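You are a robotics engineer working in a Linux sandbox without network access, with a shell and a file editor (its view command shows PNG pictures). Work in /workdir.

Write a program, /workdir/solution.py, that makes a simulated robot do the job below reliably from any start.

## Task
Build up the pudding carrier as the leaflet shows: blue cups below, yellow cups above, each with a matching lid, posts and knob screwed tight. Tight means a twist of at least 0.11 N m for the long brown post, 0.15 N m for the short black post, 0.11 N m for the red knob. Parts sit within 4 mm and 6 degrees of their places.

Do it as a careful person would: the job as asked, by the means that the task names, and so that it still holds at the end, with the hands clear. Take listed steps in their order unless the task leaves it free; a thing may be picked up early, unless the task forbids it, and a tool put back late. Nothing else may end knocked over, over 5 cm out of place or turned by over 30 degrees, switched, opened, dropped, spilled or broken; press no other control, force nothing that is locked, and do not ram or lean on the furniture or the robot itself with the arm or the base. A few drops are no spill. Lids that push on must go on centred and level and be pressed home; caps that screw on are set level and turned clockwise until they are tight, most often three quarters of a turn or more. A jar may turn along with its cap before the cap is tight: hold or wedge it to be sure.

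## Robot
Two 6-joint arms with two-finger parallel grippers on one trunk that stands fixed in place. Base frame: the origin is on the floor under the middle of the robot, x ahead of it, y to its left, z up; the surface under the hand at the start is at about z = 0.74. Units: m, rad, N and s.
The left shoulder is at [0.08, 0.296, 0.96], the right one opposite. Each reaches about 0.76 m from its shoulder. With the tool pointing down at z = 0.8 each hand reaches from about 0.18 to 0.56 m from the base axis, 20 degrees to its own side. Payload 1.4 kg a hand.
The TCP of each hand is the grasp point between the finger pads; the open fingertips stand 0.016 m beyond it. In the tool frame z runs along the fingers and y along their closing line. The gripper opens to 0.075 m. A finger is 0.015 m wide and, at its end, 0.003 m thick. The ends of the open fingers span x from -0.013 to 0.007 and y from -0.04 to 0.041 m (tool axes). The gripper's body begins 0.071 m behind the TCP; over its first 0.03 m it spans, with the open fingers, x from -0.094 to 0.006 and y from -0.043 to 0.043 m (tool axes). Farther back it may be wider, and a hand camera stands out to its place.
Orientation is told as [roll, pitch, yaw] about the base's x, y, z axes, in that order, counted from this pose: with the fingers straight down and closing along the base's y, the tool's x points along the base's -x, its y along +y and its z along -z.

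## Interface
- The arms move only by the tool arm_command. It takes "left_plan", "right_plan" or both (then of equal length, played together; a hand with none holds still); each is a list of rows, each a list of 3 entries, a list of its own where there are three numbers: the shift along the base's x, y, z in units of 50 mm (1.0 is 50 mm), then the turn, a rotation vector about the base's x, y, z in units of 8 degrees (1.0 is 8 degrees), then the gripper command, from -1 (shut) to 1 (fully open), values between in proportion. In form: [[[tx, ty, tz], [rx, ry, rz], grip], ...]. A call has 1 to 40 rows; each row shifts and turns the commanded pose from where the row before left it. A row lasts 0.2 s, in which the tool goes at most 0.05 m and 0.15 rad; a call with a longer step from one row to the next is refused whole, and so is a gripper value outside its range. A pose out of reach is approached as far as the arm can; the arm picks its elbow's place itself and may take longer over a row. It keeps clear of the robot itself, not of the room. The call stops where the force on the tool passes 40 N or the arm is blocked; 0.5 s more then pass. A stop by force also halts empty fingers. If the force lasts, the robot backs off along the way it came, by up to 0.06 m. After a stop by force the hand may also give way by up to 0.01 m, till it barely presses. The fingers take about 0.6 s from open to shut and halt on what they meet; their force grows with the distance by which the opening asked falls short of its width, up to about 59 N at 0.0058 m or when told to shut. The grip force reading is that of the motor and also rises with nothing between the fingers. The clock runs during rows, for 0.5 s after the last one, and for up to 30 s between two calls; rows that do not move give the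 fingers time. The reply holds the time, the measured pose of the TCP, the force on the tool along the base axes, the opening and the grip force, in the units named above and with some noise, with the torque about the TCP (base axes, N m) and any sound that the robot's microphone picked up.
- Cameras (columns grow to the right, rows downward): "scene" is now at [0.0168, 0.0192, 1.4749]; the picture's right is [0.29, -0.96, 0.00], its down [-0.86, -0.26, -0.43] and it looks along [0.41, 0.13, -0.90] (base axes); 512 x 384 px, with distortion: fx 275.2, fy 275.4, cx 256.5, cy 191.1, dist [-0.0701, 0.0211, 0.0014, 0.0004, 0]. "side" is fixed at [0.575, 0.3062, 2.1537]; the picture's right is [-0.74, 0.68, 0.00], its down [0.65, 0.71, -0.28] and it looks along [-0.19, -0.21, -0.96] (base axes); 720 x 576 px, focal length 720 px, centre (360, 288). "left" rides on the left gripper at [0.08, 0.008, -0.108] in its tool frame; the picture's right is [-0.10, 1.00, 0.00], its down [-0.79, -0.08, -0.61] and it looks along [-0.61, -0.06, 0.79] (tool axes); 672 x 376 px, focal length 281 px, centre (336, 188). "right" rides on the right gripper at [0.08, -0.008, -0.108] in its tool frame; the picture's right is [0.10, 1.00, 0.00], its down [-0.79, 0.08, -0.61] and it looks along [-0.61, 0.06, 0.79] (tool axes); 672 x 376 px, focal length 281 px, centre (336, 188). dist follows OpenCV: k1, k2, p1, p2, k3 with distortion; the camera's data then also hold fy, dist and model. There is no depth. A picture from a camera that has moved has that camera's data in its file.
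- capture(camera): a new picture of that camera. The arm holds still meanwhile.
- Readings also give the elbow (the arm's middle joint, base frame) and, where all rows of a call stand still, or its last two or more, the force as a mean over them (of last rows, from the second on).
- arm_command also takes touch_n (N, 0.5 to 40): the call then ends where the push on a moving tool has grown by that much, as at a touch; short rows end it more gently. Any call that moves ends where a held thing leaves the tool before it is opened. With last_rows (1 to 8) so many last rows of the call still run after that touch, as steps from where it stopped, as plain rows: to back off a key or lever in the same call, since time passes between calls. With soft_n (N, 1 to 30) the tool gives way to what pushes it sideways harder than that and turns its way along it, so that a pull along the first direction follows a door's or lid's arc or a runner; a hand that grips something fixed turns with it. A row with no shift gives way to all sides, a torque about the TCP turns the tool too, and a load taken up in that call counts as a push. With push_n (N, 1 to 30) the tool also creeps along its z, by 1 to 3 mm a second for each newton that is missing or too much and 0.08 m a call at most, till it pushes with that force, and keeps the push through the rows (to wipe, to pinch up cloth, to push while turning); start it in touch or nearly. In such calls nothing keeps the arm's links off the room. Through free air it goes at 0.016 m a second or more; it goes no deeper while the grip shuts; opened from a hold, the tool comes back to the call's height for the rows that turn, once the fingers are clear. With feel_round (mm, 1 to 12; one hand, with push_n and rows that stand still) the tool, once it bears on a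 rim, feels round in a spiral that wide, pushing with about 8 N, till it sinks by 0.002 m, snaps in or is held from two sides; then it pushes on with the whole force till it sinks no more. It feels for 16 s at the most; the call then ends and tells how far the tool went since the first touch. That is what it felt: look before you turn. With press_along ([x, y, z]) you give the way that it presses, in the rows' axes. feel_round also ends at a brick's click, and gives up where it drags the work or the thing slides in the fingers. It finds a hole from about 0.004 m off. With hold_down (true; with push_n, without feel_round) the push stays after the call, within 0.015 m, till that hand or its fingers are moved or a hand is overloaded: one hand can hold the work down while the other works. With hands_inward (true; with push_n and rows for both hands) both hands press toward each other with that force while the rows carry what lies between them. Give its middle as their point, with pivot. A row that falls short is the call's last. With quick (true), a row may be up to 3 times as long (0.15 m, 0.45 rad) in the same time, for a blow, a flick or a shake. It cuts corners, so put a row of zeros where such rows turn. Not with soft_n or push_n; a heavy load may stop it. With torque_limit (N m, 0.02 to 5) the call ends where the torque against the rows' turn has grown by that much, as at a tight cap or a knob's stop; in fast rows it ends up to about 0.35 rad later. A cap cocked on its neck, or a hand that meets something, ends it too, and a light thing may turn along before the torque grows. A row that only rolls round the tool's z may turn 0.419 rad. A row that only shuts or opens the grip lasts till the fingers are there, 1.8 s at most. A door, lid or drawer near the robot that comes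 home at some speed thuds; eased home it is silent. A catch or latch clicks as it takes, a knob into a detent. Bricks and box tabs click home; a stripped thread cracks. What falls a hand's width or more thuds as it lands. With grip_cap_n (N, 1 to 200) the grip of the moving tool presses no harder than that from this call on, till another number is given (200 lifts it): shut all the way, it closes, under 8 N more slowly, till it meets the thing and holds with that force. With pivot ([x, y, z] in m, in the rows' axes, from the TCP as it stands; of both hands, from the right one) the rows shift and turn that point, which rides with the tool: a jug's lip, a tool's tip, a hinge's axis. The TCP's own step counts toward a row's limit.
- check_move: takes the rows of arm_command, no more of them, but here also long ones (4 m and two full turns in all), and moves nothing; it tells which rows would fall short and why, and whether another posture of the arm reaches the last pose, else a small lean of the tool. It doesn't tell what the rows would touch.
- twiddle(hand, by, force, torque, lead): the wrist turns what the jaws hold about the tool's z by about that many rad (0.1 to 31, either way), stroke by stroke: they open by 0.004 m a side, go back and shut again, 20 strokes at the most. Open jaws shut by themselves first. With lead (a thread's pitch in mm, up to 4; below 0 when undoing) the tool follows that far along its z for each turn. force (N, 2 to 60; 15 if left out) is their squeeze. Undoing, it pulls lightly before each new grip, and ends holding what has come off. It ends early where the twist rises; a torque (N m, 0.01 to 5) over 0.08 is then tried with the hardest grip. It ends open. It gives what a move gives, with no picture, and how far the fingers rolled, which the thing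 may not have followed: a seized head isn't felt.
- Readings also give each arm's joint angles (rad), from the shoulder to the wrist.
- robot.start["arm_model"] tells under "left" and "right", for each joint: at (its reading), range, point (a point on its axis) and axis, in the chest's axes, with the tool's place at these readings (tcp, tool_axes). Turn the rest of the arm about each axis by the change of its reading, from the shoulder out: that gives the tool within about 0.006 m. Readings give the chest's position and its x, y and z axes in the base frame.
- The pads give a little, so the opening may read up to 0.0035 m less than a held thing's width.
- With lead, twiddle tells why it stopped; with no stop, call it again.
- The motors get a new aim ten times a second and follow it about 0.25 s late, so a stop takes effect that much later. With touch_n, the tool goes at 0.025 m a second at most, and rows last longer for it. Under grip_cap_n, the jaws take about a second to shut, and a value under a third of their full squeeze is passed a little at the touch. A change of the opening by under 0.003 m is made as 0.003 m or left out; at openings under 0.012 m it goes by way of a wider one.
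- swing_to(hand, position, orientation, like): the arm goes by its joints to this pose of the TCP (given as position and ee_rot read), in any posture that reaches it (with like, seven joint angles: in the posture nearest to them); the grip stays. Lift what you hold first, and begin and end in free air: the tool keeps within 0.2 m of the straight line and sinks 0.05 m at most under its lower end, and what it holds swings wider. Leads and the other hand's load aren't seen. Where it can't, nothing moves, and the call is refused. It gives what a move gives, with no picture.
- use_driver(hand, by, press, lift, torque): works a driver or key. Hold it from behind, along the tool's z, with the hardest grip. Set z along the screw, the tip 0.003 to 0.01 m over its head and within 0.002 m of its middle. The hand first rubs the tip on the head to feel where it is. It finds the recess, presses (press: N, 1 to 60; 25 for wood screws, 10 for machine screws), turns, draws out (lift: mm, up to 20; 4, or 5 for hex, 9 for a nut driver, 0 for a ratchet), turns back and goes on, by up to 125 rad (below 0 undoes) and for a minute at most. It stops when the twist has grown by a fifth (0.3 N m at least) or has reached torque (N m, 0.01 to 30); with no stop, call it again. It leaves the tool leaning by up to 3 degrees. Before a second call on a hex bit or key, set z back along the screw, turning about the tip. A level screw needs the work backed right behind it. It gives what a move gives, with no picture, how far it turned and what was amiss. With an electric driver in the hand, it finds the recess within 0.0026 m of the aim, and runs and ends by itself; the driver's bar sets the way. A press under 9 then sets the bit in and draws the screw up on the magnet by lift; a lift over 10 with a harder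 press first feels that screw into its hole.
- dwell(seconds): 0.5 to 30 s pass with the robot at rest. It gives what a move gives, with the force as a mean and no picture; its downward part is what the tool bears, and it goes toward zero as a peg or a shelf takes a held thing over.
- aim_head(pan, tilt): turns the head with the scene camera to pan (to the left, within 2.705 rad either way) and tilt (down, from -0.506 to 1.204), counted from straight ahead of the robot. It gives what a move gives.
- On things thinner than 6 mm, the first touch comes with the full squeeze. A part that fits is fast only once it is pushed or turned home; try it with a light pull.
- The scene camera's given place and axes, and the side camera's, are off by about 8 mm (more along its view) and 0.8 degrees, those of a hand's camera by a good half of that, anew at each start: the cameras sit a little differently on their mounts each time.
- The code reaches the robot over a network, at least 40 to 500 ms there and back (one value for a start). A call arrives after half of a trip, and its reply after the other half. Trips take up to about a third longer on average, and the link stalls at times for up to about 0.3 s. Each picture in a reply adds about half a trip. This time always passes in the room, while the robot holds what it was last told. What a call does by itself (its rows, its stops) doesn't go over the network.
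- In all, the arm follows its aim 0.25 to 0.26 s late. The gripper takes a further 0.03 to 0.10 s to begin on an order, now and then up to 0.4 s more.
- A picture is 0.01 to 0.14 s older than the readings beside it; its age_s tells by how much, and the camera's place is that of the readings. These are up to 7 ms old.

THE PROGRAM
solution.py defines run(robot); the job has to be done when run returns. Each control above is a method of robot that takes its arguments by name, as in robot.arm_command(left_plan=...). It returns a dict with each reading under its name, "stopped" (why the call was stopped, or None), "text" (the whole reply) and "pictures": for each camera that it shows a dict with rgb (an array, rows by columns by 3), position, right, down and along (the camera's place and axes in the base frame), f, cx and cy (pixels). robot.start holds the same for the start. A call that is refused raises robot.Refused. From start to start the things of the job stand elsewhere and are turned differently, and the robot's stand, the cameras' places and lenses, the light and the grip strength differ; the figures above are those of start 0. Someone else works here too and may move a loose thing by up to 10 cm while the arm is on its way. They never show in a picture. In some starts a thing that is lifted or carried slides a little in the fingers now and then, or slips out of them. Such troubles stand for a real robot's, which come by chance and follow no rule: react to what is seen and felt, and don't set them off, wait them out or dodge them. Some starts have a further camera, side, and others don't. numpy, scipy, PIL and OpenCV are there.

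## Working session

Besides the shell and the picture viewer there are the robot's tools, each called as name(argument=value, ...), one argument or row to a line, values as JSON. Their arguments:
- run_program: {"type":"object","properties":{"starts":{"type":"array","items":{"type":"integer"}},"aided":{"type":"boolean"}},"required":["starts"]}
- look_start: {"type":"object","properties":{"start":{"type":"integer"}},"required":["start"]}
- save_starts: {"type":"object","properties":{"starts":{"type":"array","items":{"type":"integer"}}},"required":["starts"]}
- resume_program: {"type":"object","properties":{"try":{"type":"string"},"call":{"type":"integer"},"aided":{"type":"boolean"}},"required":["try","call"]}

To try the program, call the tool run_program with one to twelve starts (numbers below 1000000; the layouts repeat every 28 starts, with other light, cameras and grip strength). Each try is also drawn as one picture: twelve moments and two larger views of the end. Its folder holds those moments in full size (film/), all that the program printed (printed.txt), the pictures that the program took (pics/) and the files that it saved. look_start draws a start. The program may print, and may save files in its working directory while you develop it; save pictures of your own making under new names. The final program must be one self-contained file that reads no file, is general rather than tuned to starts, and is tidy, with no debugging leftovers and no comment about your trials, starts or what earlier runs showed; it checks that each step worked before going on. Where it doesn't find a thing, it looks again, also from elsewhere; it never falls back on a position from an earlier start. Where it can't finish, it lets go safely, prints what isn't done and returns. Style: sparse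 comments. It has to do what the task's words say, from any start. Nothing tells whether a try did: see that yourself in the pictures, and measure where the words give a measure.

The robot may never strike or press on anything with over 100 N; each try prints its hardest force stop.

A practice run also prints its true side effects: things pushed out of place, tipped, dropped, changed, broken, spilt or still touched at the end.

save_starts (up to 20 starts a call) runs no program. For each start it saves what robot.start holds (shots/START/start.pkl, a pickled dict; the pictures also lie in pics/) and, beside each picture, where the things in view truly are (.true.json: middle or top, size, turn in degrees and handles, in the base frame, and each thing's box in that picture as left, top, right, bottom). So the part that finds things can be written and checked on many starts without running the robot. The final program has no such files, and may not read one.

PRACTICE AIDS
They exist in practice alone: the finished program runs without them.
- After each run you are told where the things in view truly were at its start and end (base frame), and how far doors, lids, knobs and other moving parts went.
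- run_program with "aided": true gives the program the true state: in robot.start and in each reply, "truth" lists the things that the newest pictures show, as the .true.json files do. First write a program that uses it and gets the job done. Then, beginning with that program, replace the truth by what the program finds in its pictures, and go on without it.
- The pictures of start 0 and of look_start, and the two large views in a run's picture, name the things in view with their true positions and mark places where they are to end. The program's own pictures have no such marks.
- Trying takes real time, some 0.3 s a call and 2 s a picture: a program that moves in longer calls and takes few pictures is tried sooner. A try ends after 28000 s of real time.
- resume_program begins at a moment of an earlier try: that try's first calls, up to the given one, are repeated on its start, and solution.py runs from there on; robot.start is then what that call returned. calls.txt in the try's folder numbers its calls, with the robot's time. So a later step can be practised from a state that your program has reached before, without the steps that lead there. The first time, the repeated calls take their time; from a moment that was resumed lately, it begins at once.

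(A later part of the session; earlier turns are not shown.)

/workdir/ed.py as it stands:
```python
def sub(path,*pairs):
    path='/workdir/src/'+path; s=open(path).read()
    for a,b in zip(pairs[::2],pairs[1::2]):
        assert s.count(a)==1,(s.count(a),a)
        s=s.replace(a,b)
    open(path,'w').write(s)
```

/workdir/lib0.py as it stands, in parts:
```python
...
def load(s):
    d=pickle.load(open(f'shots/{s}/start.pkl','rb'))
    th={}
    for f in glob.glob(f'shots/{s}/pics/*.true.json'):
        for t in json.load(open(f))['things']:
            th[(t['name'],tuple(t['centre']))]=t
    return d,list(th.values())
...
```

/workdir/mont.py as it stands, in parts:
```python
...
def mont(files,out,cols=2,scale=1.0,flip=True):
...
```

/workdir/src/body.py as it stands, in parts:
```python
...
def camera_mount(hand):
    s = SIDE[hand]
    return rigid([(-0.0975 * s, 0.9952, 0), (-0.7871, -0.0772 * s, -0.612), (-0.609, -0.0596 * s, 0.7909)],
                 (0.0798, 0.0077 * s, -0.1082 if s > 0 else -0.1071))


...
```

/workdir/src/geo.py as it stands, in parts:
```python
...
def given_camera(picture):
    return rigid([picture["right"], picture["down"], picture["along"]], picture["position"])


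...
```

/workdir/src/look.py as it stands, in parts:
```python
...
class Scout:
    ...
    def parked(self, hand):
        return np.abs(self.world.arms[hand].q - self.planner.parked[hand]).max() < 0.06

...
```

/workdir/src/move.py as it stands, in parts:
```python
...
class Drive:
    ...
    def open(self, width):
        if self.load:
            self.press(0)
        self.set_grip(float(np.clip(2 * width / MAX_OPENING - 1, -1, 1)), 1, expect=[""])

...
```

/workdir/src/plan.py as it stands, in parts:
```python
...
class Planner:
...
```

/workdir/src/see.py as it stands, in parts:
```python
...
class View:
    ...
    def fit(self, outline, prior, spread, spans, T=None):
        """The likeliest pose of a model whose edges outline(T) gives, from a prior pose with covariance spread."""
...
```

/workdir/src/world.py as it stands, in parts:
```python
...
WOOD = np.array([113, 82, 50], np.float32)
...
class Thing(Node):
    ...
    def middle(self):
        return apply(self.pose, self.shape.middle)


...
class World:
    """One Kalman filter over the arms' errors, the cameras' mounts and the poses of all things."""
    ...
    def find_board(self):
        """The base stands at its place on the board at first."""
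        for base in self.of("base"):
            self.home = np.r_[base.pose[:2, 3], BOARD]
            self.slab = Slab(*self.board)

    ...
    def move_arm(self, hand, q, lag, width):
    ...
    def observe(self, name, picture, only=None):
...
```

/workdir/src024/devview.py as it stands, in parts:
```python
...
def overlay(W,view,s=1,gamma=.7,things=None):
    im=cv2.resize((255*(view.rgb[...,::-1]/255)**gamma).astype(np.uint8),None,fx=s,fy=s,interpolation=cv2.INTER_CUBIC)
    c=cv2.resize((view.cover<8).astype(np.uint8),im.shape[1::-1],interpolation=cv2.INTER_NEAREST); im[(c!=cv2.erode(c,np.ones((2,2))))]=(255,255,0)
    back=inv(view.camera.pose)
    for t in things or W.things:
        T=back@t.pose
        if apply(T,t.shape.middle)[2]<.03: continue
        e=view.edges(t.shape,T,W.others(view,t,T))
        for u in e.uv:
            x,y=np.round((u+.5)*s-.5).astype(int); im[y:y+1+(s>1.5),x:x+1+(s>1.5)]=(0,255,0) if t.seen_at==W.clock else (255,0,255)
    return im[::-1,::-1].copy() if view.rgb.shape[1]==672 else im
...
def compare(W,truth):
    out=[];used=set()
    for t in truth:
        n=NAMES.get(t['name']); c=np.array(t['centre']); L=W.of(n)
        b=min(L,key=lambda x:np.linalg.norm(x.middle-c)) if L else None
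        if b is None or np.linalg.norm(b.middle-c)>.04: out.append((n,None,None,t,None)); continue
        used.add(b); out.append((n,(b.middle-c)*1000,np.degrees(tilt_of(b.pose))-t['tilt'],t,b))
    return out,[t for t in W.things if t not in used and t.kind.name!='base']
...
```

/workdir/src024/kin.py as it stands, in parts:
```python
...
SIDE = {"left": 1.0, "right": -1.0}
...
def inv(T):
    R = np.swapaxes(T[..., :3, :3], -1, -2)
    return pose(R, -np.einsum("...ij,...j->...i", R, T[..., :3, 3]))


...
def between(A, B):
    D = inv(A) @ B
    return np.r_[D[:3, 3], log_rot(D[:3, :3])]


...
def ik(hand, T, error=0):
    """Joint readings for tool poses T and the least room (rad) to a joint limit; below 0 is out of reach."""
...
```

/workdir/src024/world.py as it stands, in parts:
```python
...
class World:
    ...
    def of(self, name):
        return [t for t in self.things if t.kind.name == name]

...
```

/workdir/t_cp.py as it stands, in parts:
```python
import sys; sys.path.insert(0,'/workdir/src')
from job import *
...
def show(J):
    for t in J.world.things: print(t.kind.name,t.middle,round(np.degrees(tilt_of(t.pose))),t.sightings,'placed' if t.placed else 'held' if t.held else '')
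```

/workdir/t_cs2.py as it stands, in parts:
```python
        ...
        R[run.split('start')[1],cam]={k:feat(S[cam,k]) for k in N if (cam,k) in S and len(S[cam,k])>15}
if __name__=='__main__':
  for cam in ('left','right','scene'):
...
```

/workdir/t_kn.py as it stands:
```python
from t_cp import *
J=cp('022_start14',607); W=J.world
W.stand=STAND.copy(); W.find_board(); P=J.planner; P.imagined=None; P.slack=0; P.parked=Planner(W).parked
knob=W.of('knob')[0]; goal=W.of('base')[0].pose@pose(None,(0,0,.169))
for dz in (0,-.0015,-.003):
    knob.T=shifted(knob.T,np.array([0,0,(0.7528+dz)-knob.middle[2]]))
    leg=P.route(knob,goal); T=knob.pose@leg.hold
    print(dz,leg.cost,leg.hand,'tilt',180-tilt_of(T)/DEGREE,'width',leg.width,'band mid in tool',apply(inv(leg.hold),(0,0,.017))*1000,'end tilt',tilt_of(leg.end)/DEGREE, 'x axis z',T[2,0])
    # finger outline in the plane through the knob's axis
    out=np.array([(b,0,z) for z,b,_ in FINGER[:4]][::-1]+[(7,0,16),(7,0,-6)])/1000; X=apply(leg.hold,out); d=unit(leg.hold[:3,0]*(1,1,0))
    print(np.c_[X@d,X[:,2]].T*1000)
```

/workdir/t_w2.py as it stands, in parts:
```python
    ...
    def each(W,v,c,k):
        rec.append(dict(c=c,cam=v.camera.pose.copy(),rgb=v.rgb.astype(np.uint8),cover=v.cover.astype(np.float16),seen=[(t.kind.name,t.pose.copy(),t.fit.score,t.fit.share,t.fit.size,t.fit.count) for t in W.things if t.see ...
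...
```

```bash
cd /workdir && grep -n "def given_camera" -A8 src/*.py; cat src/move.py; cat > t_un.py <<'E'
# replay the survey pictures of an unaided run (joint readings from the given camera poses)
import sys, glob, json; sys.path.insert(0,'/workdir/src')
from devview import *; from plan import *; from lib0 import load
np.set_printoptions(precision=1,suppress=True,linewidth=200)
def pics(run):
    for f in sorted(glob.glob('/workdir/runs/%s/pics/*.png'%run),key=lambda f:(int(f.split('/')[-1].split('_')[0]),'scene' not in f)):
        n,c=f.split('/')[-1][:-4].split('_')
        if c=='side': continue
        p={k:np.array(v) if isinstance(v,list) else v for k,v in json.load(open(f[:-4]+'.json')).items()}
        p['rgb']=cv2.imread(f)[...,::-1].copy(); yield int(n),c,p
def replay(run,count,each=None,plain=False):
    W=World(); P=Planner(W)
    if plain: W.balanced=lambda n,rgb,c: rgb
    for h in SIDE: W.move_arm(h,P.parked[h],np.zeros(6),.075)
    for k,(n,c,p) in enumerate(pics(run)):
        if k>=count: break
        for h in SIDE:
            q=ik(h,given_camera(p)@inv(camera_mount(h)))[0] if h==c else P.parked[h]
            if n or h==c: W.move_arm(h,q,np.zeros(6),.075)
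        v=W.observe(c,p)
        if k in (3,4,5,12): W.find_board()
        if each: each(W,v,n,c)
    return W
if __name__=='__main__':
    import os
    for run in sys.argv[1:]:
        s=int(run.split('start')[1]); truth=load(s%28)[1]
        W=replay(run,18,plain=bool(os.environ.get('PLAIN'))); out,extra=compare(W,truth)
        print(run,'gain',{c:(WOOD/np.median(w,0)*100).round().astype(int).tolist() for c,w in W.wood.items()},'miss',[o[0] for o in out if o[1] is None],'once',[o[0] for o in out if o[1] is not None and o[4].sightings<2],'bad',[(o[0],o[1].round(),round(o[2])) for o in out if o[1] is not None and (np.linalg.norm(o[1])>9 or abs(o[2])>10)],'extra',[(e.kind.name,e.middle.round(2).tolist(),e.sightings) for e in extra],'score %.3f'%np.mean([t.fit.score for t in W.things if t.fit]),flush=True)
E
export OMP_NUM_THREADS=1 OPENBLAS_NUM_THREADS=1; (python t_un.py 028_start125 028_start120 028_start121 028_start122 028_start123 028_start124 > o1.txt 2>&1 &) ; PLAIN=1 python t_un.py 028_start125 028_start120 028_start121 028_start122 028_start123 028_start124; sleep 5; echo; cat o1.txt
```

```text
src/geo.py:189:def given_camera(picture):
src/geo.py-190-    return rigid([picture["right"], picture["down"], picture["along"]], picture["position"])
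src/geo.py-191-
src/geo.py-192-
src/geo.py-193-def cast_all(items, rays):
src/geo.py-194-    """Depth, paint and owner along camera rays; items are (shape, pose in the camera's frame)."""
src/geo.py-195-    depth, paint, owner = np.full(len(rays), np.inf), np.zeros(len(rays), int), np.full(len(rays), -1)
src/geo.py-196-    directions = unit(rays)
src/geo.py-197-    for k, (shape, T) in enumerate(items):
--
src/geo_old.py:105:def given_camera(picture):
src/geo_old.py-106-    U, _, V = np.linalg.svd(np.c_[picture["right"], picture["down"], picture["along"]])
src/geo_old.py-107-    return pose(U @ V, picture["position"])
src/geo_old.py-108-
src/geo_old.py-109-
src/geo_old.py-110-def cast_all(items, rays):
src/geo_old.py-111-    """Depth, paint and owner along camera rays; items are (shape, pose in the camera's frame)."""
src/geo_old.py-112-    depth, paint, owner = np.full(len(rays), np.inf), np.zeros(len(rays), int), np.full(len(rays), -1)
src/geo_old.py-113-    directions = unit(rays)
from world import *

MAX_OPENING = 0.075
DEADBAND = np.array([3.6, 13.4, 6.9, 5.7, 5.4, 5.3]) / 1000
SCATTER = np.array([2, 4, 5, 4, 3, 3]) / 1000
STIFFNESS = np.array([80, 80, 80, 10, 10, 10])
JOINT_SETS = [np.flatnonzero(chosen) for chosen in itertools.product((0, 1), repeat=6) if any(chosen)]
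BRISK, LOADED, GENTLE, SLOW = (0.04, 0.135), (0.022, 0.11), (0.014, 0.06), (0.005, 0.03)


class Setback(Exception):
    """A step went wrong; the job looks again and goes on from what it sees. weight: how much patience that costs."""

    def __init__(self, reason, weight=1):
        super().__init__(reason)
        self.weight = weight


class Drive:
    """Moves one arm. aim is where its motors pull to; friction holds each joint within DEADBAND of that.
    load is the upward force that the tool is to give, to bear a weight or, below 0, to press."""

    def __init__(self, robot, world, hand):
        self.robot, self.world, self.hand, self.arm = robot, world, hand, world.arms[hand]
        self.aim, self.doubt, self.grip = read_joints(robot.start, hand), spread_of(0.003, 0.008), 1.0
        self.load = 0.0
        self.note(robot.start)

    def note(self, reply):
        self.reply, q = reply, read_joints(reply, self.hand)
        self.world.move_arm(self.hand, q, self.aim - q, reply[self.hand + "_grip_width"])

    def strain(self, q):
        return jacobian(self.hand, q)[..., 2, :] * self.load / STIFFNESS

    def send(self, aims, rests=0, touching=False, expect=(), **options):
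        """Plays a list of aims as rows; gives why it stopped, if it did, and one of the words in expect tells of it."""
        aims = [self.aim, *(within_limits(aim, 0.012) for aim in aims)]
        aims = np.array(aims + aims[-1:] * rests)
        T, rows = fk(self.hand, aims), []
        for step in np.round([offset(A, B) for A, B in zip(T, T[1:])], 7):
            parts = int(max(np.linalg.norm(step[:3]) / 0.049, np.linalg.norm(step[3:]) / 0.147)) + 1
            rows += [[(step[:3] / 0.05 / parts).tolist(), (step[3:] / DEGREE / 8 / parts).tolist(), self.grip]] * parts
        for start in range(0, len(rows), 40):
            reply = self.robot.arm_command(**{self.hand + "_plan": rows[start:start + 40]}, **options)
            stopped = reply["stopped"] or next((key for key in reply if "out of reach" in key), None)
            if stopped:
                break
        q, free = read_joints(reply, self.hand), True
        if stopped:
            self.aim, self.doubt = q, spread_of(0.003, 0.012)
        else:
            travel = np.abs(offset(T[0], T[-1]))
            self.aim = aims[-1]
            self.doubt = self.doubt + spread_of(0.0003 + 0.004 * travel[:3].max(), 0.0007 + 0.002 * travel[3:].max())
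            if not touching and bend_of(q) > 0.2:
                free = self.correct_aim(q, np.sign(self.aim - aims[max(len(aims) - rests - 4, 0)]))
        self.note(reply)
        other = self.world.arms[other_than(self.hand)]
        self.world.move_arm(other.hand, read_joints(reply, other.hand), other.lag, other.width)
        if stopped and not any(word in stopped for word in expect):
            raise Setback(f"the {self.hand} arm stopped: {stopped}")
        if not free:
            raise Setback(f"the {self.hand} arm has run into something")
        return stopped

    def correct_aim(self, q, way):
        """The commanded pose is never told, but a joint that has moved trails it by its friction; tells whether the arm is free."""
        moved = (q - self.arm.q) * way > 0.004
        miss, A = q + moved * way * DEADBAND + self.strain(q) - self.aim, np.linalg.inv(jacobian(self.hand, (q + self.aim) / 2))
        S = A @ self.doubt @ A.T + np.diag(np.where(moved, SCATTER, 2 * DEADBAND) ** 2)
        if miss @ np.linalg.solve(S, miss) > 60:
            self.robot.note("aim", miss=miss, moved=moved, step=0 * miss, nis=miss @ np.linalg.solve(S, miss))  #dev
            self.doubt = self.doubt + spread_of(0.004, 0.012)
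            return False
        gain = self.doubt @ A.T @ np.linalg.inv(S)
        step, T = gain @ miss, fk(self.hand, self.aim)
        aim, room = ik(self.hand, pose(exp_rot(step[3:]) @ T[:3, :3], T[:3, 3] + step[:3]))
        if room > 0:
            self.aim, self.doubt = aim, self.doubt - gain @ A @ self.doubt
        self.robot.note("aim", miss=miss, moved=moved, step=step, nis=miss @ np.linalg.solve(S, miss))  #dev
        return True

    def aims(self, path, speed, lead):
        """Aims that take the joints along a path with an easy start and end, ahead of it by their friction."""
        T = fk(self.hand, path)
        steps = np.maximum(np.linalg.norm(np.diff(T[:, :3, 3], axis=0), axis=1) / speed[0],
                           np.linalg.norm(log_rot(T[1:, :3, :3] @ T[:-1, :3, :3].swapaxes(1, 2)), axis=1) / speed[1])
        done = np.r_[0, np.cumsum(steps + 1e-9)]
        count = int(done[-1] + 1.5) + (done[-1] > 3)
        pace = np.minimum(1, np.minimum(np.arange(1, count + 1) / 2, np.arange(count, 0, -1) / 2.5))
        at = np.r_[0, np.cumsum(pace)] / pace.sum() * done[-1]
        qs, out = np.stack([np.interp(at, done, path[:, j]) for j in range(6)], 1), []
        for a, b, strain in zip(qs, qs[1:], self.strain(qs[1:])):
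            lead = np.clip(lead + (b - a) / 0.002 * DEADBAND, -DEADBAND, DEADBAND)
            out.append(b + lead + strain)
        return out

    def follow(self, *paths, speed=BRISK, **options):
        aims = [self.aim]
        for path in paths:
            aims += self.aims(path, speed, np.clip(aims[-1] - path[0] - self.strain(path[0]), -DEADBAND, DEADBAND))
        return self.send(aims[1:], **options)

    def straight(self, T):
        """Readings along the tool's straight line to T, or None where the arm can't follow it."""
        q, room = self.arm.joints(line(self.arm.tool, T, 12))
        return q if room[1:].min() >= min(room[0], 0.005) else None

    def go(self, T, speed=GENTLE, **options):
        path = self.straight(T)
        if path is None:
            raise Setback(f"the {self.hand} arm can't reach that far")
        return self.follow(path, speed=speed, **options)

    def home_in(self, T, point=(0, 0, 0), within=(0.0015, 0.0015, 0.0015), tries=4):
        """Nudges the arm till a point of the tool is where it would be with the tool at T."""
        last, scale = np.zeros(6), np.r_[within, 0.025, 0.025, 0.025]
        for attempt in range(tries + 1):
            here = apply(self.arm.tool, point)
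            left = np.r_[apply(T, point) - here, offset(self.arm.tool, T)[3:]]
            self.left = left[:3]  #dev
            if attempt == tries or np.linalg.norm((left / scale).reshape(2, 3), axis=1).max() < 1:
                return
            if np.linalg.norm(left[:3]) > 0.008 or np.linalg.norm(left[3:]) > 0.05:
                self.go(T)
                continue
            J, before = (np.c_[np.cross(self.arm.axes, here - self.arm.points), self.arm.axes] / scale).T, self.arm.q
            step = self.surest_step(J, left / scale)
            way = np.sign(step)
            aim = np.where(way == 0, self.aim, before + step + way * DEADBAND * 0.9 + self.strain(before))
            stuck = (way == last) & (way != 0)
            harder = way * np.maximum(way * aim, way * self.aim + np.maximum(np.abs(step), 0.002) * 0.8)
            self.send([np.where(stuck, harder, aim)], expect=["reach"])
            self.robot.note("nudge", step=step, got=self.arm.q - before, lead=self.aim - self.arm.q, stuck=stuck, left=left[:3], q=before, within=within, after=apply(T, point) - apply(self.arm.tool, point))  #dev
            last = way * (way * (self.arm.q - before) < 0.4 * np.abs(step))

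    @staticmethod
    def surest_step(J, error):
        """Joints stick and slip, so each one that is moved adds scatter: the step uses as few as pay."""
        best, least = None, np.inf
        for joints in JOINT_SETS:
            A, step = J[:, joints], np.zeros(6)
            step[joints] = np.linalg.solve(A.T @ A + np.eye(len(joints)) / 0.04 ** 2, A.T @ error)
            cost = ((J @ step - error) ** 2).sum() + 0.5 * ((A * SCATTER[joints]) ** 2).sum() + (step ** 2).sum() / 0.04 ** 2
            if cost < least:
                best, least = step, cost
        return best

    def press(self, force):
        """Leans straight down on what the hand holds; 0 ends that."""
        self.load = -force
        self.send([self.arm.q + self.strain(self.arm.q)], 1, touching=True, expect=[""])

    @property
    def opening(self):
        return (self.grip + 1) / 2 * MAX_OPENING

    def set_grip(self, grip, rests, **options):
        self.grip, self.doubt = grip, self.doubt + spread_of([0, 0, 0.001], 0)
        self.send([], rests, touching=True, **options)

    def open(self, width):
        if self.load:
            self.press(0)
        self.set_grip(float(np.clip(2 * width / MAX_OPENING - 1, -1, 1)), 1, expect=[""])

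    def close(self, force):
        self.set_grip(-1.0, 2, grip_cap_n=force)
        return self.arm.width
028_start125 gain {} miss [] once ['yellow cup', 'long post'] bad [('long post', array([-2., 13., -8.]), 8)] extra [('yellow cup', [0.54, -0.3, 0.76], 1)] score 0.794
028_start120 gain {} miss ['blue cup', 'short post'] once ['yellow cup', 'yellow lid'] bad [('yellow lid', array([2., 0., 0.]), 113)] extra [('blue lid', [0.33, 0.05, 0.76], 0), ('yellow lid', [0.33, 0.14, 0.76], 0), ('yellow lid', [0.29, -0.44, 0.76], 1), ('yellow cup', [0.41, 0.04, 0.77], 0), ('short post', [0.37, -0.15, 0.79], 1), ('yellow lid', [0.33, 0.24, 0.76], 0), ('yellow cup', [0.56, 0.26, 0.77], 0), ('blue cup', [0.47, 0.12, 0.77], 0), ('short post', [0.26, 0.07, 0.77], 1)] score 0.806
028_start121 gain {} miss [] once [] bad [('tier', array([-9., -3.,  0.]), 0), ('yellow lid', array([-10.,  -2.,   0.]), 0)] extra [] score 0.829
028_start122 gain {} miss [] once [] bad [('blue cup', array([-11.,   3.,  -0.]), 0), ('blue lid', array([-12.,   3.,   0.]), 0), ('blue cup', array([-13.,   2.,  -0.]), 0), ('blue lid', array([-12.,   2.,   0.]), 0), ('yellow cup', array([-11.,   1.,  -0.]), 0), ('yellow lid', array([-10.,   0.,   0.]), 0), ('yellow cup', array([-13.,   3.,   0.]), 0), ('yellow lid', array([-12.,  -0.,   1.]), -1), ('yellow cup', array([-11.,   2.,  -0.]), 0)] extra [] score 0.822
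028_start123 gain {} miss [] once [] bad [('yellow lid', array([-10.,  -2.,   2.]), -2)] extra [] score 0.822
028_start124 gain {} miss [] once [] bad [('blue lid', array([-8., -4.,  0.]), 0), ('yellow lid', array([-9., -4.,  0.]), 0), ('short post', array([-9., -4., -0.]), 1)] extra [] score 0.835

028_start125 gain {'scene': [83, 85, 88], 'left': [120, 134, 149], 'right': [89, 94, 100]} miss [] once ['long post'] bad [] extra [('long post', [0.28, 0.3, 0.77], 0)] score 0.832
028_start120 gain {'scene': [125, 128, 130], 'left': [121, 129, 139], 'right': [113, 122, 133]} miss ['blue cup', 'short post'] once ['yellow cup', 'yellow lid', 'long post'] bad [('yellow lid', array([2., 2., 0.]), 113)] extra [('blue lid', [0.33, 0.05, 0.76], 0), ('yellow lid', [0.33, 0.15, 0.76], 0), ('blue cup', [0.47, 0.12, 0.77], 0), ('yellow lid', [0.29, -0.43, 0.76], 1), ('short post', [0.38, -0.15, 0.78], 1), ('yellow cup', [0.41, 0.05, 0.78], 0), ('yellow cup', [0.56, 0.26, 0.77], 0)] score 0.846
028_start121 gain {'scene': [131, 124, 118], 'left': [95, 89, 83], 'right': [116, 112, 111]} miss [] once [] bad [('tier', array([-9., -3.,  0.]), 0), ('yellow lid', array([-10.,  -1.,   0.]), 0)] extra [] score 0.823
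028_start122 gain {'scene': [106, 106, 103], 'left': [95, 95, 92], 'right': [103, 103, 98]} miss [] once ['blue cup'] bad [('blue cup', array([-11.,   3.,  -0.]), 0), ('blue lid', array([-13.,   3.,   0.]), 0), ('blue cup', array([-13.,   2.,  -0.]), 0), ('blue lid', array([-12.,   2.,   0.]), 0), ('blue cup', array([-2.,  2.,  2.]), 20), ('yellow cup', array([-11.,   1.,  -0.]), 0), ('yellow lid', array([-10.,   0.,   0.]), 0), ('yellow cup', array([-13.,   3.,   0.]), 0), ('yellow lid', array([-13.,  -0.,   1.]), -1), ('yellow cup', array([-11.,   2.,  -0.]), 0), ('long post', array([-9.,  1., -1.]), 0)] extra [] score 0.821
028_start123 gain {'scene': [92, 95, 99], 'left': [98, 102, 107], 'right': [111, 116, 126]} miss [] once [] bad [('yellow cup', array([-9.,  0.,  0.]), 0), ('yellow lid', array([-10.,  -1.,   2.]), -2)] extra [] score 0.837
028_start124 gain {'scene': [117, 118, 113], 'left': [109, 111, 109], 'right': [97, 95, 92]} miss [] once [] bad [('blue lid', array([-8., -4.,  0.]), 0), ('yellow lid', array([-8., -4.,  0.]), 0), ('short post', array([-8., -5., -0.]), 1)] extra [] score 0.834
```

```bash
cd /workdir && export OMP_NUM_THREADS=1 OPENBLAS_NUM_THREADS=1; cat > t.py <<'E'
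from t_un import *; from mont import mont
ims=[]
def each(W,v,n,c):
    ims.append(overlay(W,v)); print(n,c,len(W.things),[b.middle.round(3).tolist() for b in W.of('base')],sum(t.seen_at==W.clock for t in W.things))
W=replay('028_start120',18,each)
mont(ims[:16],'v/m.png',4,.6,False)
E
python t.py
```

```text
0 scene 10 [] 0
0 left 16 [[0.513, -0.077, 0.766]] 5
0 right 21 [[0.481, -0.095, 0.767]] 12
5 scene 21 [[0.478, -0.1, 0.767]] 1
7 left 21 [[0.476, -0.099, 0.766]] 4
10 left 21 [[0.476, -0.098, 0.767]] 6
12 left 21 [[0.476, -0.098, 0.767]] 8
15 left 21 [[0.475, -0.098, 0.766]] 8
17 left 21 [[0.476, -0.099, 0.767]] 4
20 left 22 [[0.476, -0.099, 0.767]] 5
22 left 22 [[0.476, -0.099, 0.767]] 6
25 left 22 [[0.476, -0.099, 0.767]] 7
27 left 22 [[0.476, -0.099, 0.767]] 4
30 left 22 [[0.477, -0.099, 0.767]] 6
32 left 22 [[0.477, -0.099, 0.767]] 4
35 left 22 [[0.477, -0.099, 0.767]] 5
37 left 22 [[0.477, -0.099, 0.767]] 2
39 left 22 [[0.476, -0.099, 0.767]] 6
```

View /workdir/v/m.png

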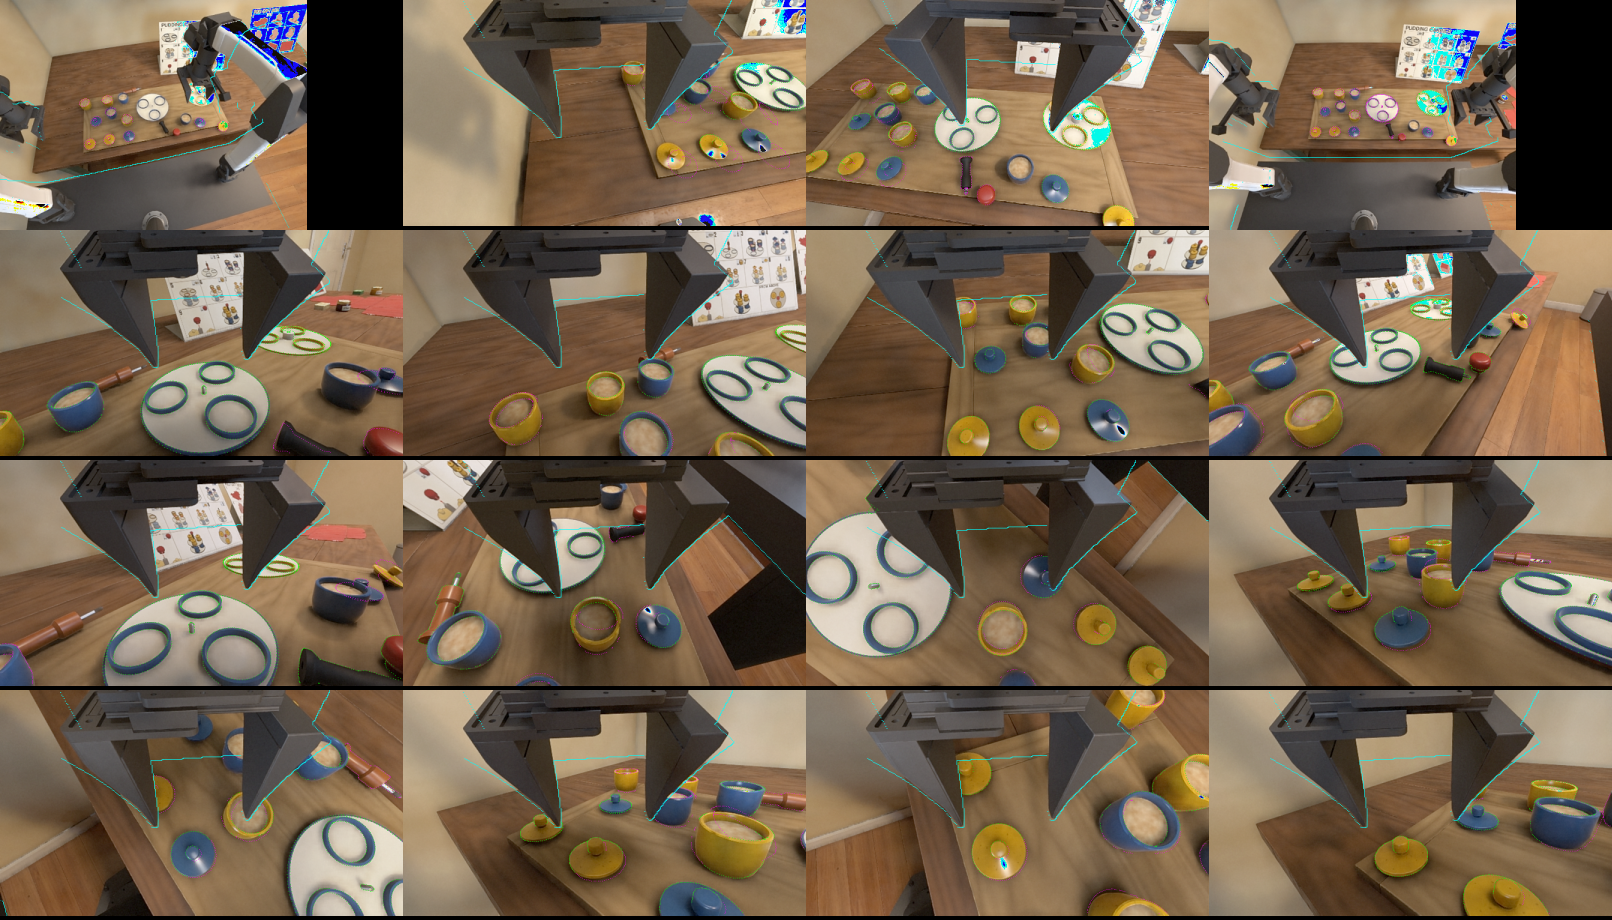

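save_starts(
  starts=[120,125,500,501,502,503,504,505,506,507,508,509,510,511,512,513,514,515,516,517],
)

```text
shots/120: start.pkl, pics/000_scene.true.json, pics/000_right.true.json, pics/000_left.true.json, pics/000_side.true.json
shots/125: start.pkl, pics/000_scene.true.json, pics/000_right.true.json, pics/000_left.true.json, pics/000_side.true.json
shots/500: start.pkl, pics/000_scene.true.json, pics/000_right.true.json, pics/000_left.true.json, pics/000_side.true.json
shots/501: start.pkl, pics/000_scene.true.json, pics/000_right.true.json, pics/000_left.true.json, pics/000_side.true.json
shots/502: start.pkl, pics/000_scene.true.json, pics/000_right.true.json, pics/000_left.true.json, pics/000_side.true.json
shots/503: start.pkl, pics/000_scene.true.json, pics/000_right.true.json, pics/000_left.true.json, pics/000_side.true.json
shots/504: start.pkl, pics/000_scene.true.json, pics/000_right.true.json, pics/000_left.true.json, pics/000_side.true.json
shots/505: start.pkl, pics/000_scene.true.json, pics/000_right.true.json, pics/000_left.true.json, pics/000_side.true.json
shots/506: start.pkl, pics/000_scene.true.json, pics/000_right.true.json, pics/000_left.true.json, pics/000_side.true.json
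shots/507: start.pkl, pics/000_scene.true.json, pics/000_right.true.json, pics/000_left.true.json, pics/000_side.true.json
shots/508: start.pkl, pics/000_scene.true.json, pics/000_right.true.json, pics/000_left.true.json, pics/000_side.true.json
shots/509: start.pkl, pics/000_scene.true.json, pics/000_right.true.json, pics/000_left.true.json, pics/000_side.true.json
shots/510: start.pkl, pics/000_scene.true.json, pics/000_right.true.json, pics/000_left.true.json, pics/000_side.true.json
shots/511: start.pkl, pics/000_scene.true.json, pics/000_right.true.json, pics/000_left.true.json, pics/000_side.true.json
shots/512: start.pkl, pics/000_scene.true.json, pics/000_right.true.json, pics/000_left.true.json, pics/000_side.true.json
shots/513: start.pkl, pics/000_scene.true.json, pics/000_right.true.json, pics/000_left.true.json, pics/000_side.true.json
shots/514: start.pkl, pics/000_scene.true.json, pics/000_right.true.json, pics/000_left.true.json, pics/000_side.true.json
shots/515: start.pkl, pics/000_scene.true.json, pics/000_right.true.json, pics/000_left.true.json, pics/000_side.true.json
shots/516: start.pkl, pics/000_scene.true.json, pics/000_right.true.json, pics/000_left.true.json, pics/000_side.true.json
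shots/517: start.pkl, pics/000_scene.true.json, pics/000_right.true.json, pics/000_left.true.json, pics/000_side.true.json
```

```bash
cd /workdir && python - <<'E'
from ed import sub
sub('devview.py',"(255*(view.rgb[...,::-1]/255)**gamma)","(255*(view.rgb[...,::-1].clip(0,255)/255)**gamma)")
E
export OMP_NUM_THREADS=1 OPENBLAS_NUM_THREADS=1; python t_w1.py 120 125
```

```text
120 4s base [[0.474, -0.104, 0.767]] off [-5.8 -4.7 -0.6] miss ['blue cup', 'long post'] bad [('yellow lid', array([-4.,  2., -0.]), 113), ('short post', array([ 1., -0.,  0.]), 14)] extra []
125 4s base [[0.532, -0.044, 0.766]] off [ 4.7  1.3 -2.8] miss ['tier', 'blue cup', 'blue cup', 'long post'] bad [('short post', array([ 5., -3., -2.]), 2)] extra []
```

```bash
cd /workdir && export OMP_NUM_THREADS=1 OPENBLAS_NUM_THREADS=1; cat > t.py <<'E'
from t_un import *; from mont import mont
np.set_printoptions(precision=3)
ims=[]
def each(W,v,n,c):
    ims.append(overlay(W,v,2)); print(n,c,[(t.kind.name,t.middle.round(3).tolist(),t.sightings) for t in W.things]); print(between(W.head_given,W.head.T))
W=replay('028_start120',3,each)
d,truth=load(120); print(sorted((NAMES[t['name']],t['centre']) for t in truth))
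print({k:v for k,v in d['pictures']['scene'].items() if k!='rgb'}); print(open('runs/028_start120/pics/000_scene.json').read())
print({k:v for k,v in d['pictures']['left'].items() if k!='rgb'}); print(open('runs/028_start120/pics/000_left.json').read())
E
python t.py
```

```text
0 scene [('blue lid', [0.326, 0.038, 0.763], 0), ('blue lid', [0.442, 0.196, 0.764], 0), ('blue lid', [0.323, -0.336, 0.764], 0), ('blue cup', [0.461, 0.11, 0.772], 0), ('yellow lid', [0.322, 0.231, 0.764], 0), ('yellow lid', [0.327, 0.136, 0.764], 0), ('yellow lid', [0.277, -0.442, 0.761], 0), ('yellow cup', [0.547, 0.245, 0.773], 0), ('yellow cup', [0.541, 0.124, 0.773], 0), ('yellow cup', [0.402, 0.04, 0.777], 0)]
[ 0.003  0.004 -0.003 -0.008  0.007 -0.004]
0 left [('blue lid', [0.323, -0.336, 0.764], 0), ('yellow lid', [0.277, -0.442, 0.761], 0), ('yellow cup', [0.547, 0.245, 0.773], 0), ('yellow cup', [0.541, 0.124, 0.773], 0), ('yellow lid', [0.322, 0.231, 0.764], 0), ('yellow lid', [0.327, 0.136, 0.764], 0), ('blue lid', [0.442, 0.196, 0.764], 0), ('blue cup', [0.461, 0.11, 0.772], 0), ('blue lid', [0.326, 0.038, 0.763], 0), ('yellow cup', [0.402, 0.04, 0.777], 0), ('base', [0.513, -0.077, 0.766], 1), ('blue lid', [0.361, 0.052, 0.762], 1), ('blue cup', [0.491, 0.142, 0.773], 1), ('yellow lid', [0.353, 0.152, 0.763], 1), ('yellow cup', [0.438, 0.063, 0.774], 1), ('yellow cup', [0.566, 0.287, 0.773], 0)]
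[ 0.003  0.004 -0.003 -0.008  0.007 -0.004]
0 right [('yellow lid', [0.277, -0.442, 0.761], 0), ('yellow cup', [0.547, 0.245, 0.773], 0), ('base', [0.481, -0.095, 0.767], 2), ('blue lid', [0.336, 0.051, 0.767], 2), ('blue cup', [0.474, 0.127, 0.775], 2), ('yellow lid', [0.336, 0.149, 0.767], 2), ('yellow cup', [0.417, 0.05, 0.775], 2), ('yellow cup', [0.562, 0.266, 0.774], 0), ('blue lid', [0.341, -0.324, 0.764], 1), ('blue lid', [0.326, 0.038, 0.763], 0), ('yellow cup', [0.402, 0.04, 0.777], 0), ('yellow lid', [0.327, 0.136, 0.764], 0), ('blue cup', [0.461, 0.11, 0.772], 0), ('yellow cup', [0.557, 0.141, 0.775], 1), ('yellow lid', [0.331, 0.248, 0.765], 1), ('blue lid', [0.454, 0.217, 0.764], 1), ('tier', [0.527, -0.386, 0.763], 1), ('short post', [0.342, -0.13, 0.76], 0), ('knob', [0.308, -0.184, 0.762], 0), ('blue cup', [0.56, 0.057, 0.773], 1), ('yellow lid', [0.297, -0.433, 0.762], 1)]
[ 0.003  0.004 -0.003 -0.008  0.007 -0.004]
[('blue cup', [0.359, -0.25, 0.775]), ('blue cup', [0.475, 0.123, 0.775]), ('blue cup', [0.559, 0.05, 0.775]), ('blue lid', [0.334, -0.325, 0.767]), ('blue lid', [0.337, 0.05, 0.767]), ('blue lid', [0.455, 0.21, 0.767]), ('knob', [0.304, -0.186, 0.767]), ('long post', [0.613, -0.009, 0.767]), ('short post', [0.338, -0.134, 0.766]), ('tier', [0.519, -0.391, 0.764]), ('yellow cup', [0.417, 0.047, 0.775]), ('yellow cup', [0.559, 0.137, 0.775]), ('yellow cup', [0.564, 0.26, 0.775]), ('yellow lid', [0.287, -0.439, 0.762]), ('yellow lid', [0.334, 0.244, 0.767]), ('yellow lid', [0.338, 0.148, 0.767])]
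{'position': array([ 0.024, -0.015,  1.48 ]), 'right': array([-0.211, -0.978,  0.   ]), 'down': array([-0.847,  0.183, -0.499]), 'along': array([ 0.488, -0.105, -0.866]), 'f': 259.5, 'cx': 256.5, 'cy': 191.1, 'fy': 259.7, 'dist': array([-0.07 ,  0.021,  0.001,  0.   ,  0.   ]), 'model': 'radial', 'age_s': 0.029}
{"position": [0.0242, -0.0151, 1.4804], "right": [-0.2108, -0.9775, 0.0], "down": [-0.8469, 0.1826, -0.4993], "along": [0.4881, -0.1052, -0.8664], "f": 259.5, "cx": 256.5, "cy": 191.1, "fy": 259.7, "dist": [-0.0701, 0.0211, 0.0014, 0.0004, 0], "model": "radial", "age_s": 0.029}
{'position': array([0.227, 0.394, 1.08 ]), 'right': array([0.094, 0.996, 0.004]), 'down': array([ 0.79 , -0.077,  0.609]), 'along': array([ 0.606, -0.054, -0.793]), 'f': 281.4, 'cx': 336.0, 'cy': 188.0, 'age_s': 0.027}
{"position": [0.2267, 0.3938, 1.0798], "right": [0.0944, 0.9955, 0.0042], "down": [0.7897, -0.0775, 0.6085], "along": [0.6061, -0.0541, -0.7935], "f": 281.4, "cx": 336.0, "cy": 188.0, "age_s": 0.027}
```

```bash
cd /workdir && export OMP_NUM_THREADS=1 OPENBLAS_NUM_THREADS=1; cat >> t_kn.py <<'E'
print(W.board, knob.middle); show(J)
E
time python t_kn.py; grep -n "knob" runs/022_start14/dev.txt | head -30; ls runs/028_start126/film; cat src/geo.py | sed -n 95,190p
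```

```text
0 10.99740122814307 right tilt 19.839046826814894 width 0.0355 band mid in tool [ 0.5  0.  10. ] end tilt 110.0 x axis z 0.3393788567090646
[[-28.119 -19.839  -9.773  -2.176   8.16    0.636]
 [ 10.208  15.707  20.557  24.177  20.415  -0.258]]
-0.0015 9.837151004471831 right tilt 52.38690487324445 width 0.024 band mid in tool [15.077 -0.085 20.652] end tilt 90.0 x axis z -0.7921063386473876
[[ -2.568  -5.289  -6.847  -7.986  -1.258  16.145]
 [-29.899 -20.339  -9.276  -0.939   7.764  -5.688]]
-0.003 9.900450854035842 right tilt 50.90668405193151 width 0.024 band mid in tool [14.842 -0.038 20.765] end tilt 90.0 x axis z -0.7761104826973555
[[ -3.591  -6.055  -7.316  -8.23   -1.271  15.767]
 [-29.704 -20.074  -8.972  -0.607   7.912  -6.006]]
[[ 0.287 -0.326  0.704]
 [ 0.609  0.436  0.754]] [ 0.343 -0.394  0.75 ]
yellow lid [0.498 0.101 0.891] 0 61 placed
blue lid [0.414 0.057 0.816] 0 32 placed
yellow cup [0.493 0.005 0.863] 0 63 placed
base [0.468 0.055 0.767] 0 95 
tier [0.468 0.055 0.849] 0 120 placed
blue lid [0.495 0.101 0.816] 0 32 placed
blue cup [0.495 0.006 0.788] 0 25 placed
yellow cup [0.499 0.101 0.863] 0 38 placed
blue lid [0.494 0.006 0.816] 0 22 placed
blue cup [0.414 0.057 0.788] 0 30 placed
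blue cup [0.496 0.102 0.788] 0 19 placed
yellow cup [0.416 0.058 0.863] 0 39 placed
long post [0.469 0.054 0.818] 0 60 placed
yellow lid [0.416 0.059 0.891] 0 59 placed
yellow lid [0.492 0.005 0.891] 0 35 placed
knob [ 0.343 -0.394  0.75 ] 180 5 
short post [0.468 0.055 0.896] 0 69 placed
195:607|1104 take knob right [ 0.343 -0.394  0.754] cost 9.83 tilt 179.84 tool 29.84 [0.322 0.21  0.772]
198:618|1129 SETBACK the knob can't be set down as it is held
202:630|1145 take knob right [ 0.344 -0.394  0.755] cost 9.04 tilt 179.50 tool 29.51 [0.322 0.21  0.772]
205:638|1164 SETBACK the knob can't be set down as it is held
209:650|1179 take knob right [ 0.344 -0.393  0.755] cost 9.02 tilt 179.64 tool 29.64 [0.322 0.21  0.772]
212:661|1201 SETBACK the knob can't be set down as it is held
216:673|1217 take knob right [ 0.344 -0.393  0.755] cost 9.09 tilt 179.54 tool 29.54 [0.322 0.21  0.772]
219:684|1238 SETBACK the knob can't be set down as it is held
223:696|1254 take knob right [ 0.344 -0.392  0.755] cost 9.09 tilt 179.51 tool 29.51 [0.322 0.21  0.772]
226:704|1273 SETBACK the knob can't be set down as it is held
230:716|1289 take knob right [ 0.343 -0.392  0.755] cost 8.99 tilt 179.27 tool 29.27 [0.322 0.21  0.772]
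236:735|1324 take knob left [0.33  0.223 0.772] cost 0.53 tilt 89.80 tool 29.80 [0.468 0.055 0.923]
244:757|1358   set knob True 0.74 [1.  5.5 1.1 0. ] [ 0.9 -0.5  5.5]
246:757|1358 screw knob left 130.00 25.00
268:902|1705 inspect [('long post', 0, 127, [0.2, -0.9, 0.1, 0.0]), ('blue cup', 0, 46, [0.6, -0.2, 0.2, 0.0]), ('blue cup', 0, 201, [2.1, -0.4, 0.2, 0.0]), ('blue cup', 0, 196, [1.7, -0.3, 0.0, 0.0]), ('blue lid', 2, 162, [0.1, -0.0, 0.1, 0.0]), ('blue lid', 0, 186, [0.7, 0.3, 0.2, 0.0]), ('blue lid', 0, 186, [1.3, 0.2, 0.1, 0.0]), ('tier', 0, 0, [0.1, -0.3, 0.3, -1.7]), ('yellow cup', 0, 10, [1.5, -0.1, 0.2, 0.0]), ('yellow cup', 0, 122, [2.1, -0.1, 0.2, 0.0]), ('yellow cup', 0, 6, [1.6, -0.1, 0.1, 0.0]), ('yellow lid', 0, 0, [0.6, 0.4, 0.1, 0.0]), ('yellow lid', 0, 1, [0.8, 0.6, 0.2, 0.0]), ('yellow lid', 0, 0, [0.7, 0.3, 0.2, 0.0]), ('short post', 0, 0, [0.2, -0.7, 0.1, 0.0]), ('knob', 0, 0, [0.1, -0.9, 0.4, 0.0])]
00_0s.png
01_36s.png
02_88s.png
03_148s.png
04_219s.png
05_336s.png
06_530s.png
07_727s.png
08_905s.png
09_1060s.png
10_1358s.png
11_1551s.png
        out = []
        for i, j, end in self.corners:
            r, z = (self.b if end else self.a)[j]
            n = int(min(max(2 * np.pi * r / step, 12), 150))
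            t = np.arange(n) * 2 * np.pi / n
            near, far = (nr[k] * rho[k] * np.cos(t) + lean[k] > 0 for k in (i, j))
            t = t[near | far if i == j or self.paint[i] != self.paint[j] else near != far] + toward[j]
            c, s, zero = np.cos(t), np.sin(t), 0 * t
            out.append([self.centre[j, 0] + r * c, self.centre[j, 1] + r * s, z + zero, -s, c, zero])
        for j in np.flatnonzero(np.abs(lean) < np.abs(nr) * rho):
            run = self.b[j] - self.a[j]
            n = int(np.hypot(*run) / step + 0.7)
            along = (np.arange(n) + 0.5) / max(n, 1)
            (r, z), (dr, dz) = (self.a[j] + along[:, None] * run).T, unit(run)
            for side in (-1, 1):
                t = toward[j] + side * np.arccos(-lean[j] / (nr[j] * rho[j])) + 0 * r
                c, s = np.cos(t), np.sin(t)
                out.append([self.centre[j, 0] + r * c, self.centre[j, 1] + r * s, z, dr * c, dr * s, dz + 0 * r])
        return np.concatenate(out, 1).T


class Block:
    """The convex hull of some points."""

    def __init__(self, points):
        self.points = np.array(points, float)
        self.planes = np.unique(ConvexHull(self.points).equations.round(5), axis=0).astype(np.float32)

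    def cast(self, eye, rays):
        slope = rays.astype(np.float32) @ self.planes[:, :3].T
        with np.errstate(all="ignore"):
            t = -(self.planes[:, :3] @ eye + self.planes[:, 3]).astype(np.float32) / slope
        enter, leave = np.where(slope < 0, t, 0).max(-1), np.where(slope >= 0, t, np.inf).min(-1)
        return np.where((enter < leave) & (enter > 0), enter, np.inf)


class Slab:
    """A box without paint, which hides what is behind it."""

    def __init__(self, low, high):
        self.block, self.middle, self.reach = Block(box(*zip(low, high))), (low + high) / 2, np.linalg.norm(high - low) / 2

    def cast(self, eye, rays):
        return self.block.cast(eye, rays), np.full(len(rays), NOTHING)


def rod(a, b, radius):
    """Corners of an eight-sided rod from a to b."""
    across = np.linalg.svd([np.subtract(b, a)])[2][1:]
    t = np.arange(8) * np.pi / 4
    ring = 1.05 * radius * np.c_[np.cos(t), np.sin(t)] @ across
    return np.r_[ring + a, ring + b]


def box_distance(X, low, high):
    d = np.maximum(low - X, X - high)
    return np.linalg.norm(np.maximum(d, 0), axis=-1) + np.minimum(d.max(-1), 0)


class Lens:
    def __init__(self, picture):
        self.f = np.array([picture["f"], picture.get("fy", picture["f"])])
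        self.c = np.array([picture["cx"], picture["cy"]]) - 0.5
        self.dist = np.array(picture.get("dist", np.zeros(5)), float)
        self.size = np.array(picture["rgb"].shape[1::-1])
        self.grid = self.rays(np.stack(np.meshgrid(*map(np.arange, self.size)), -1)).astype(np.float32)

    def warp(self, p):
        k1, k2, p1, p2, k3 = self.dist
        x, y = p[..., 0], p[..., 1]
        r2 = np.minimum(x * x + y * y, 3)
        s = 1 + r2 * (k1 + r2 * (k2 + r2 * k3))
        return np.stack([x * s + 2 * p1 * x * y + p2 * (r2 + 2 * x * x), y * s + p1 * (r2 + 2 * y * y) + 2 * p2 * x * y], -1)

    def pixels(self, X):
        p = X[..., :2] / np.maximum(X[..., 2:], 1e-3)
        return (self.warp(p) if self.dist.any() else p) * self.f + self.c

    def rays(self, uv):
        p = seen = (np.asarray(uv, float) - self.c) / self.f
        for _ in range(6 if self.dist.any() else 0):
            p = p + seen - self.warp(p)
        return np.concatenate([p, np.ones_like(p[..., :1])], -1)

    def inside(self, uv, margin=3):
        return ((uv >= margin) & (uv <= self.size - 1 - margin)).all(-1)

    def window(self, X, margin=1):
        """The rows and columns of the picture that hold the camera points X."""
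        uv = self.pixels(X)
        low, high = (np.clip(c, 0, self.size).astype(int) for c in (uv.min(0) - margin, uv.max(0) + margin + 1))
        return slice(low[1], high[1]), slice(low[0], high[0])


def given_camera(picture):
    return rigid([picture["right"], picture["down"], picture["along"]], picture["position"])
real	0m42.375s
user	0m41.761s
sys	0m0.608s
```

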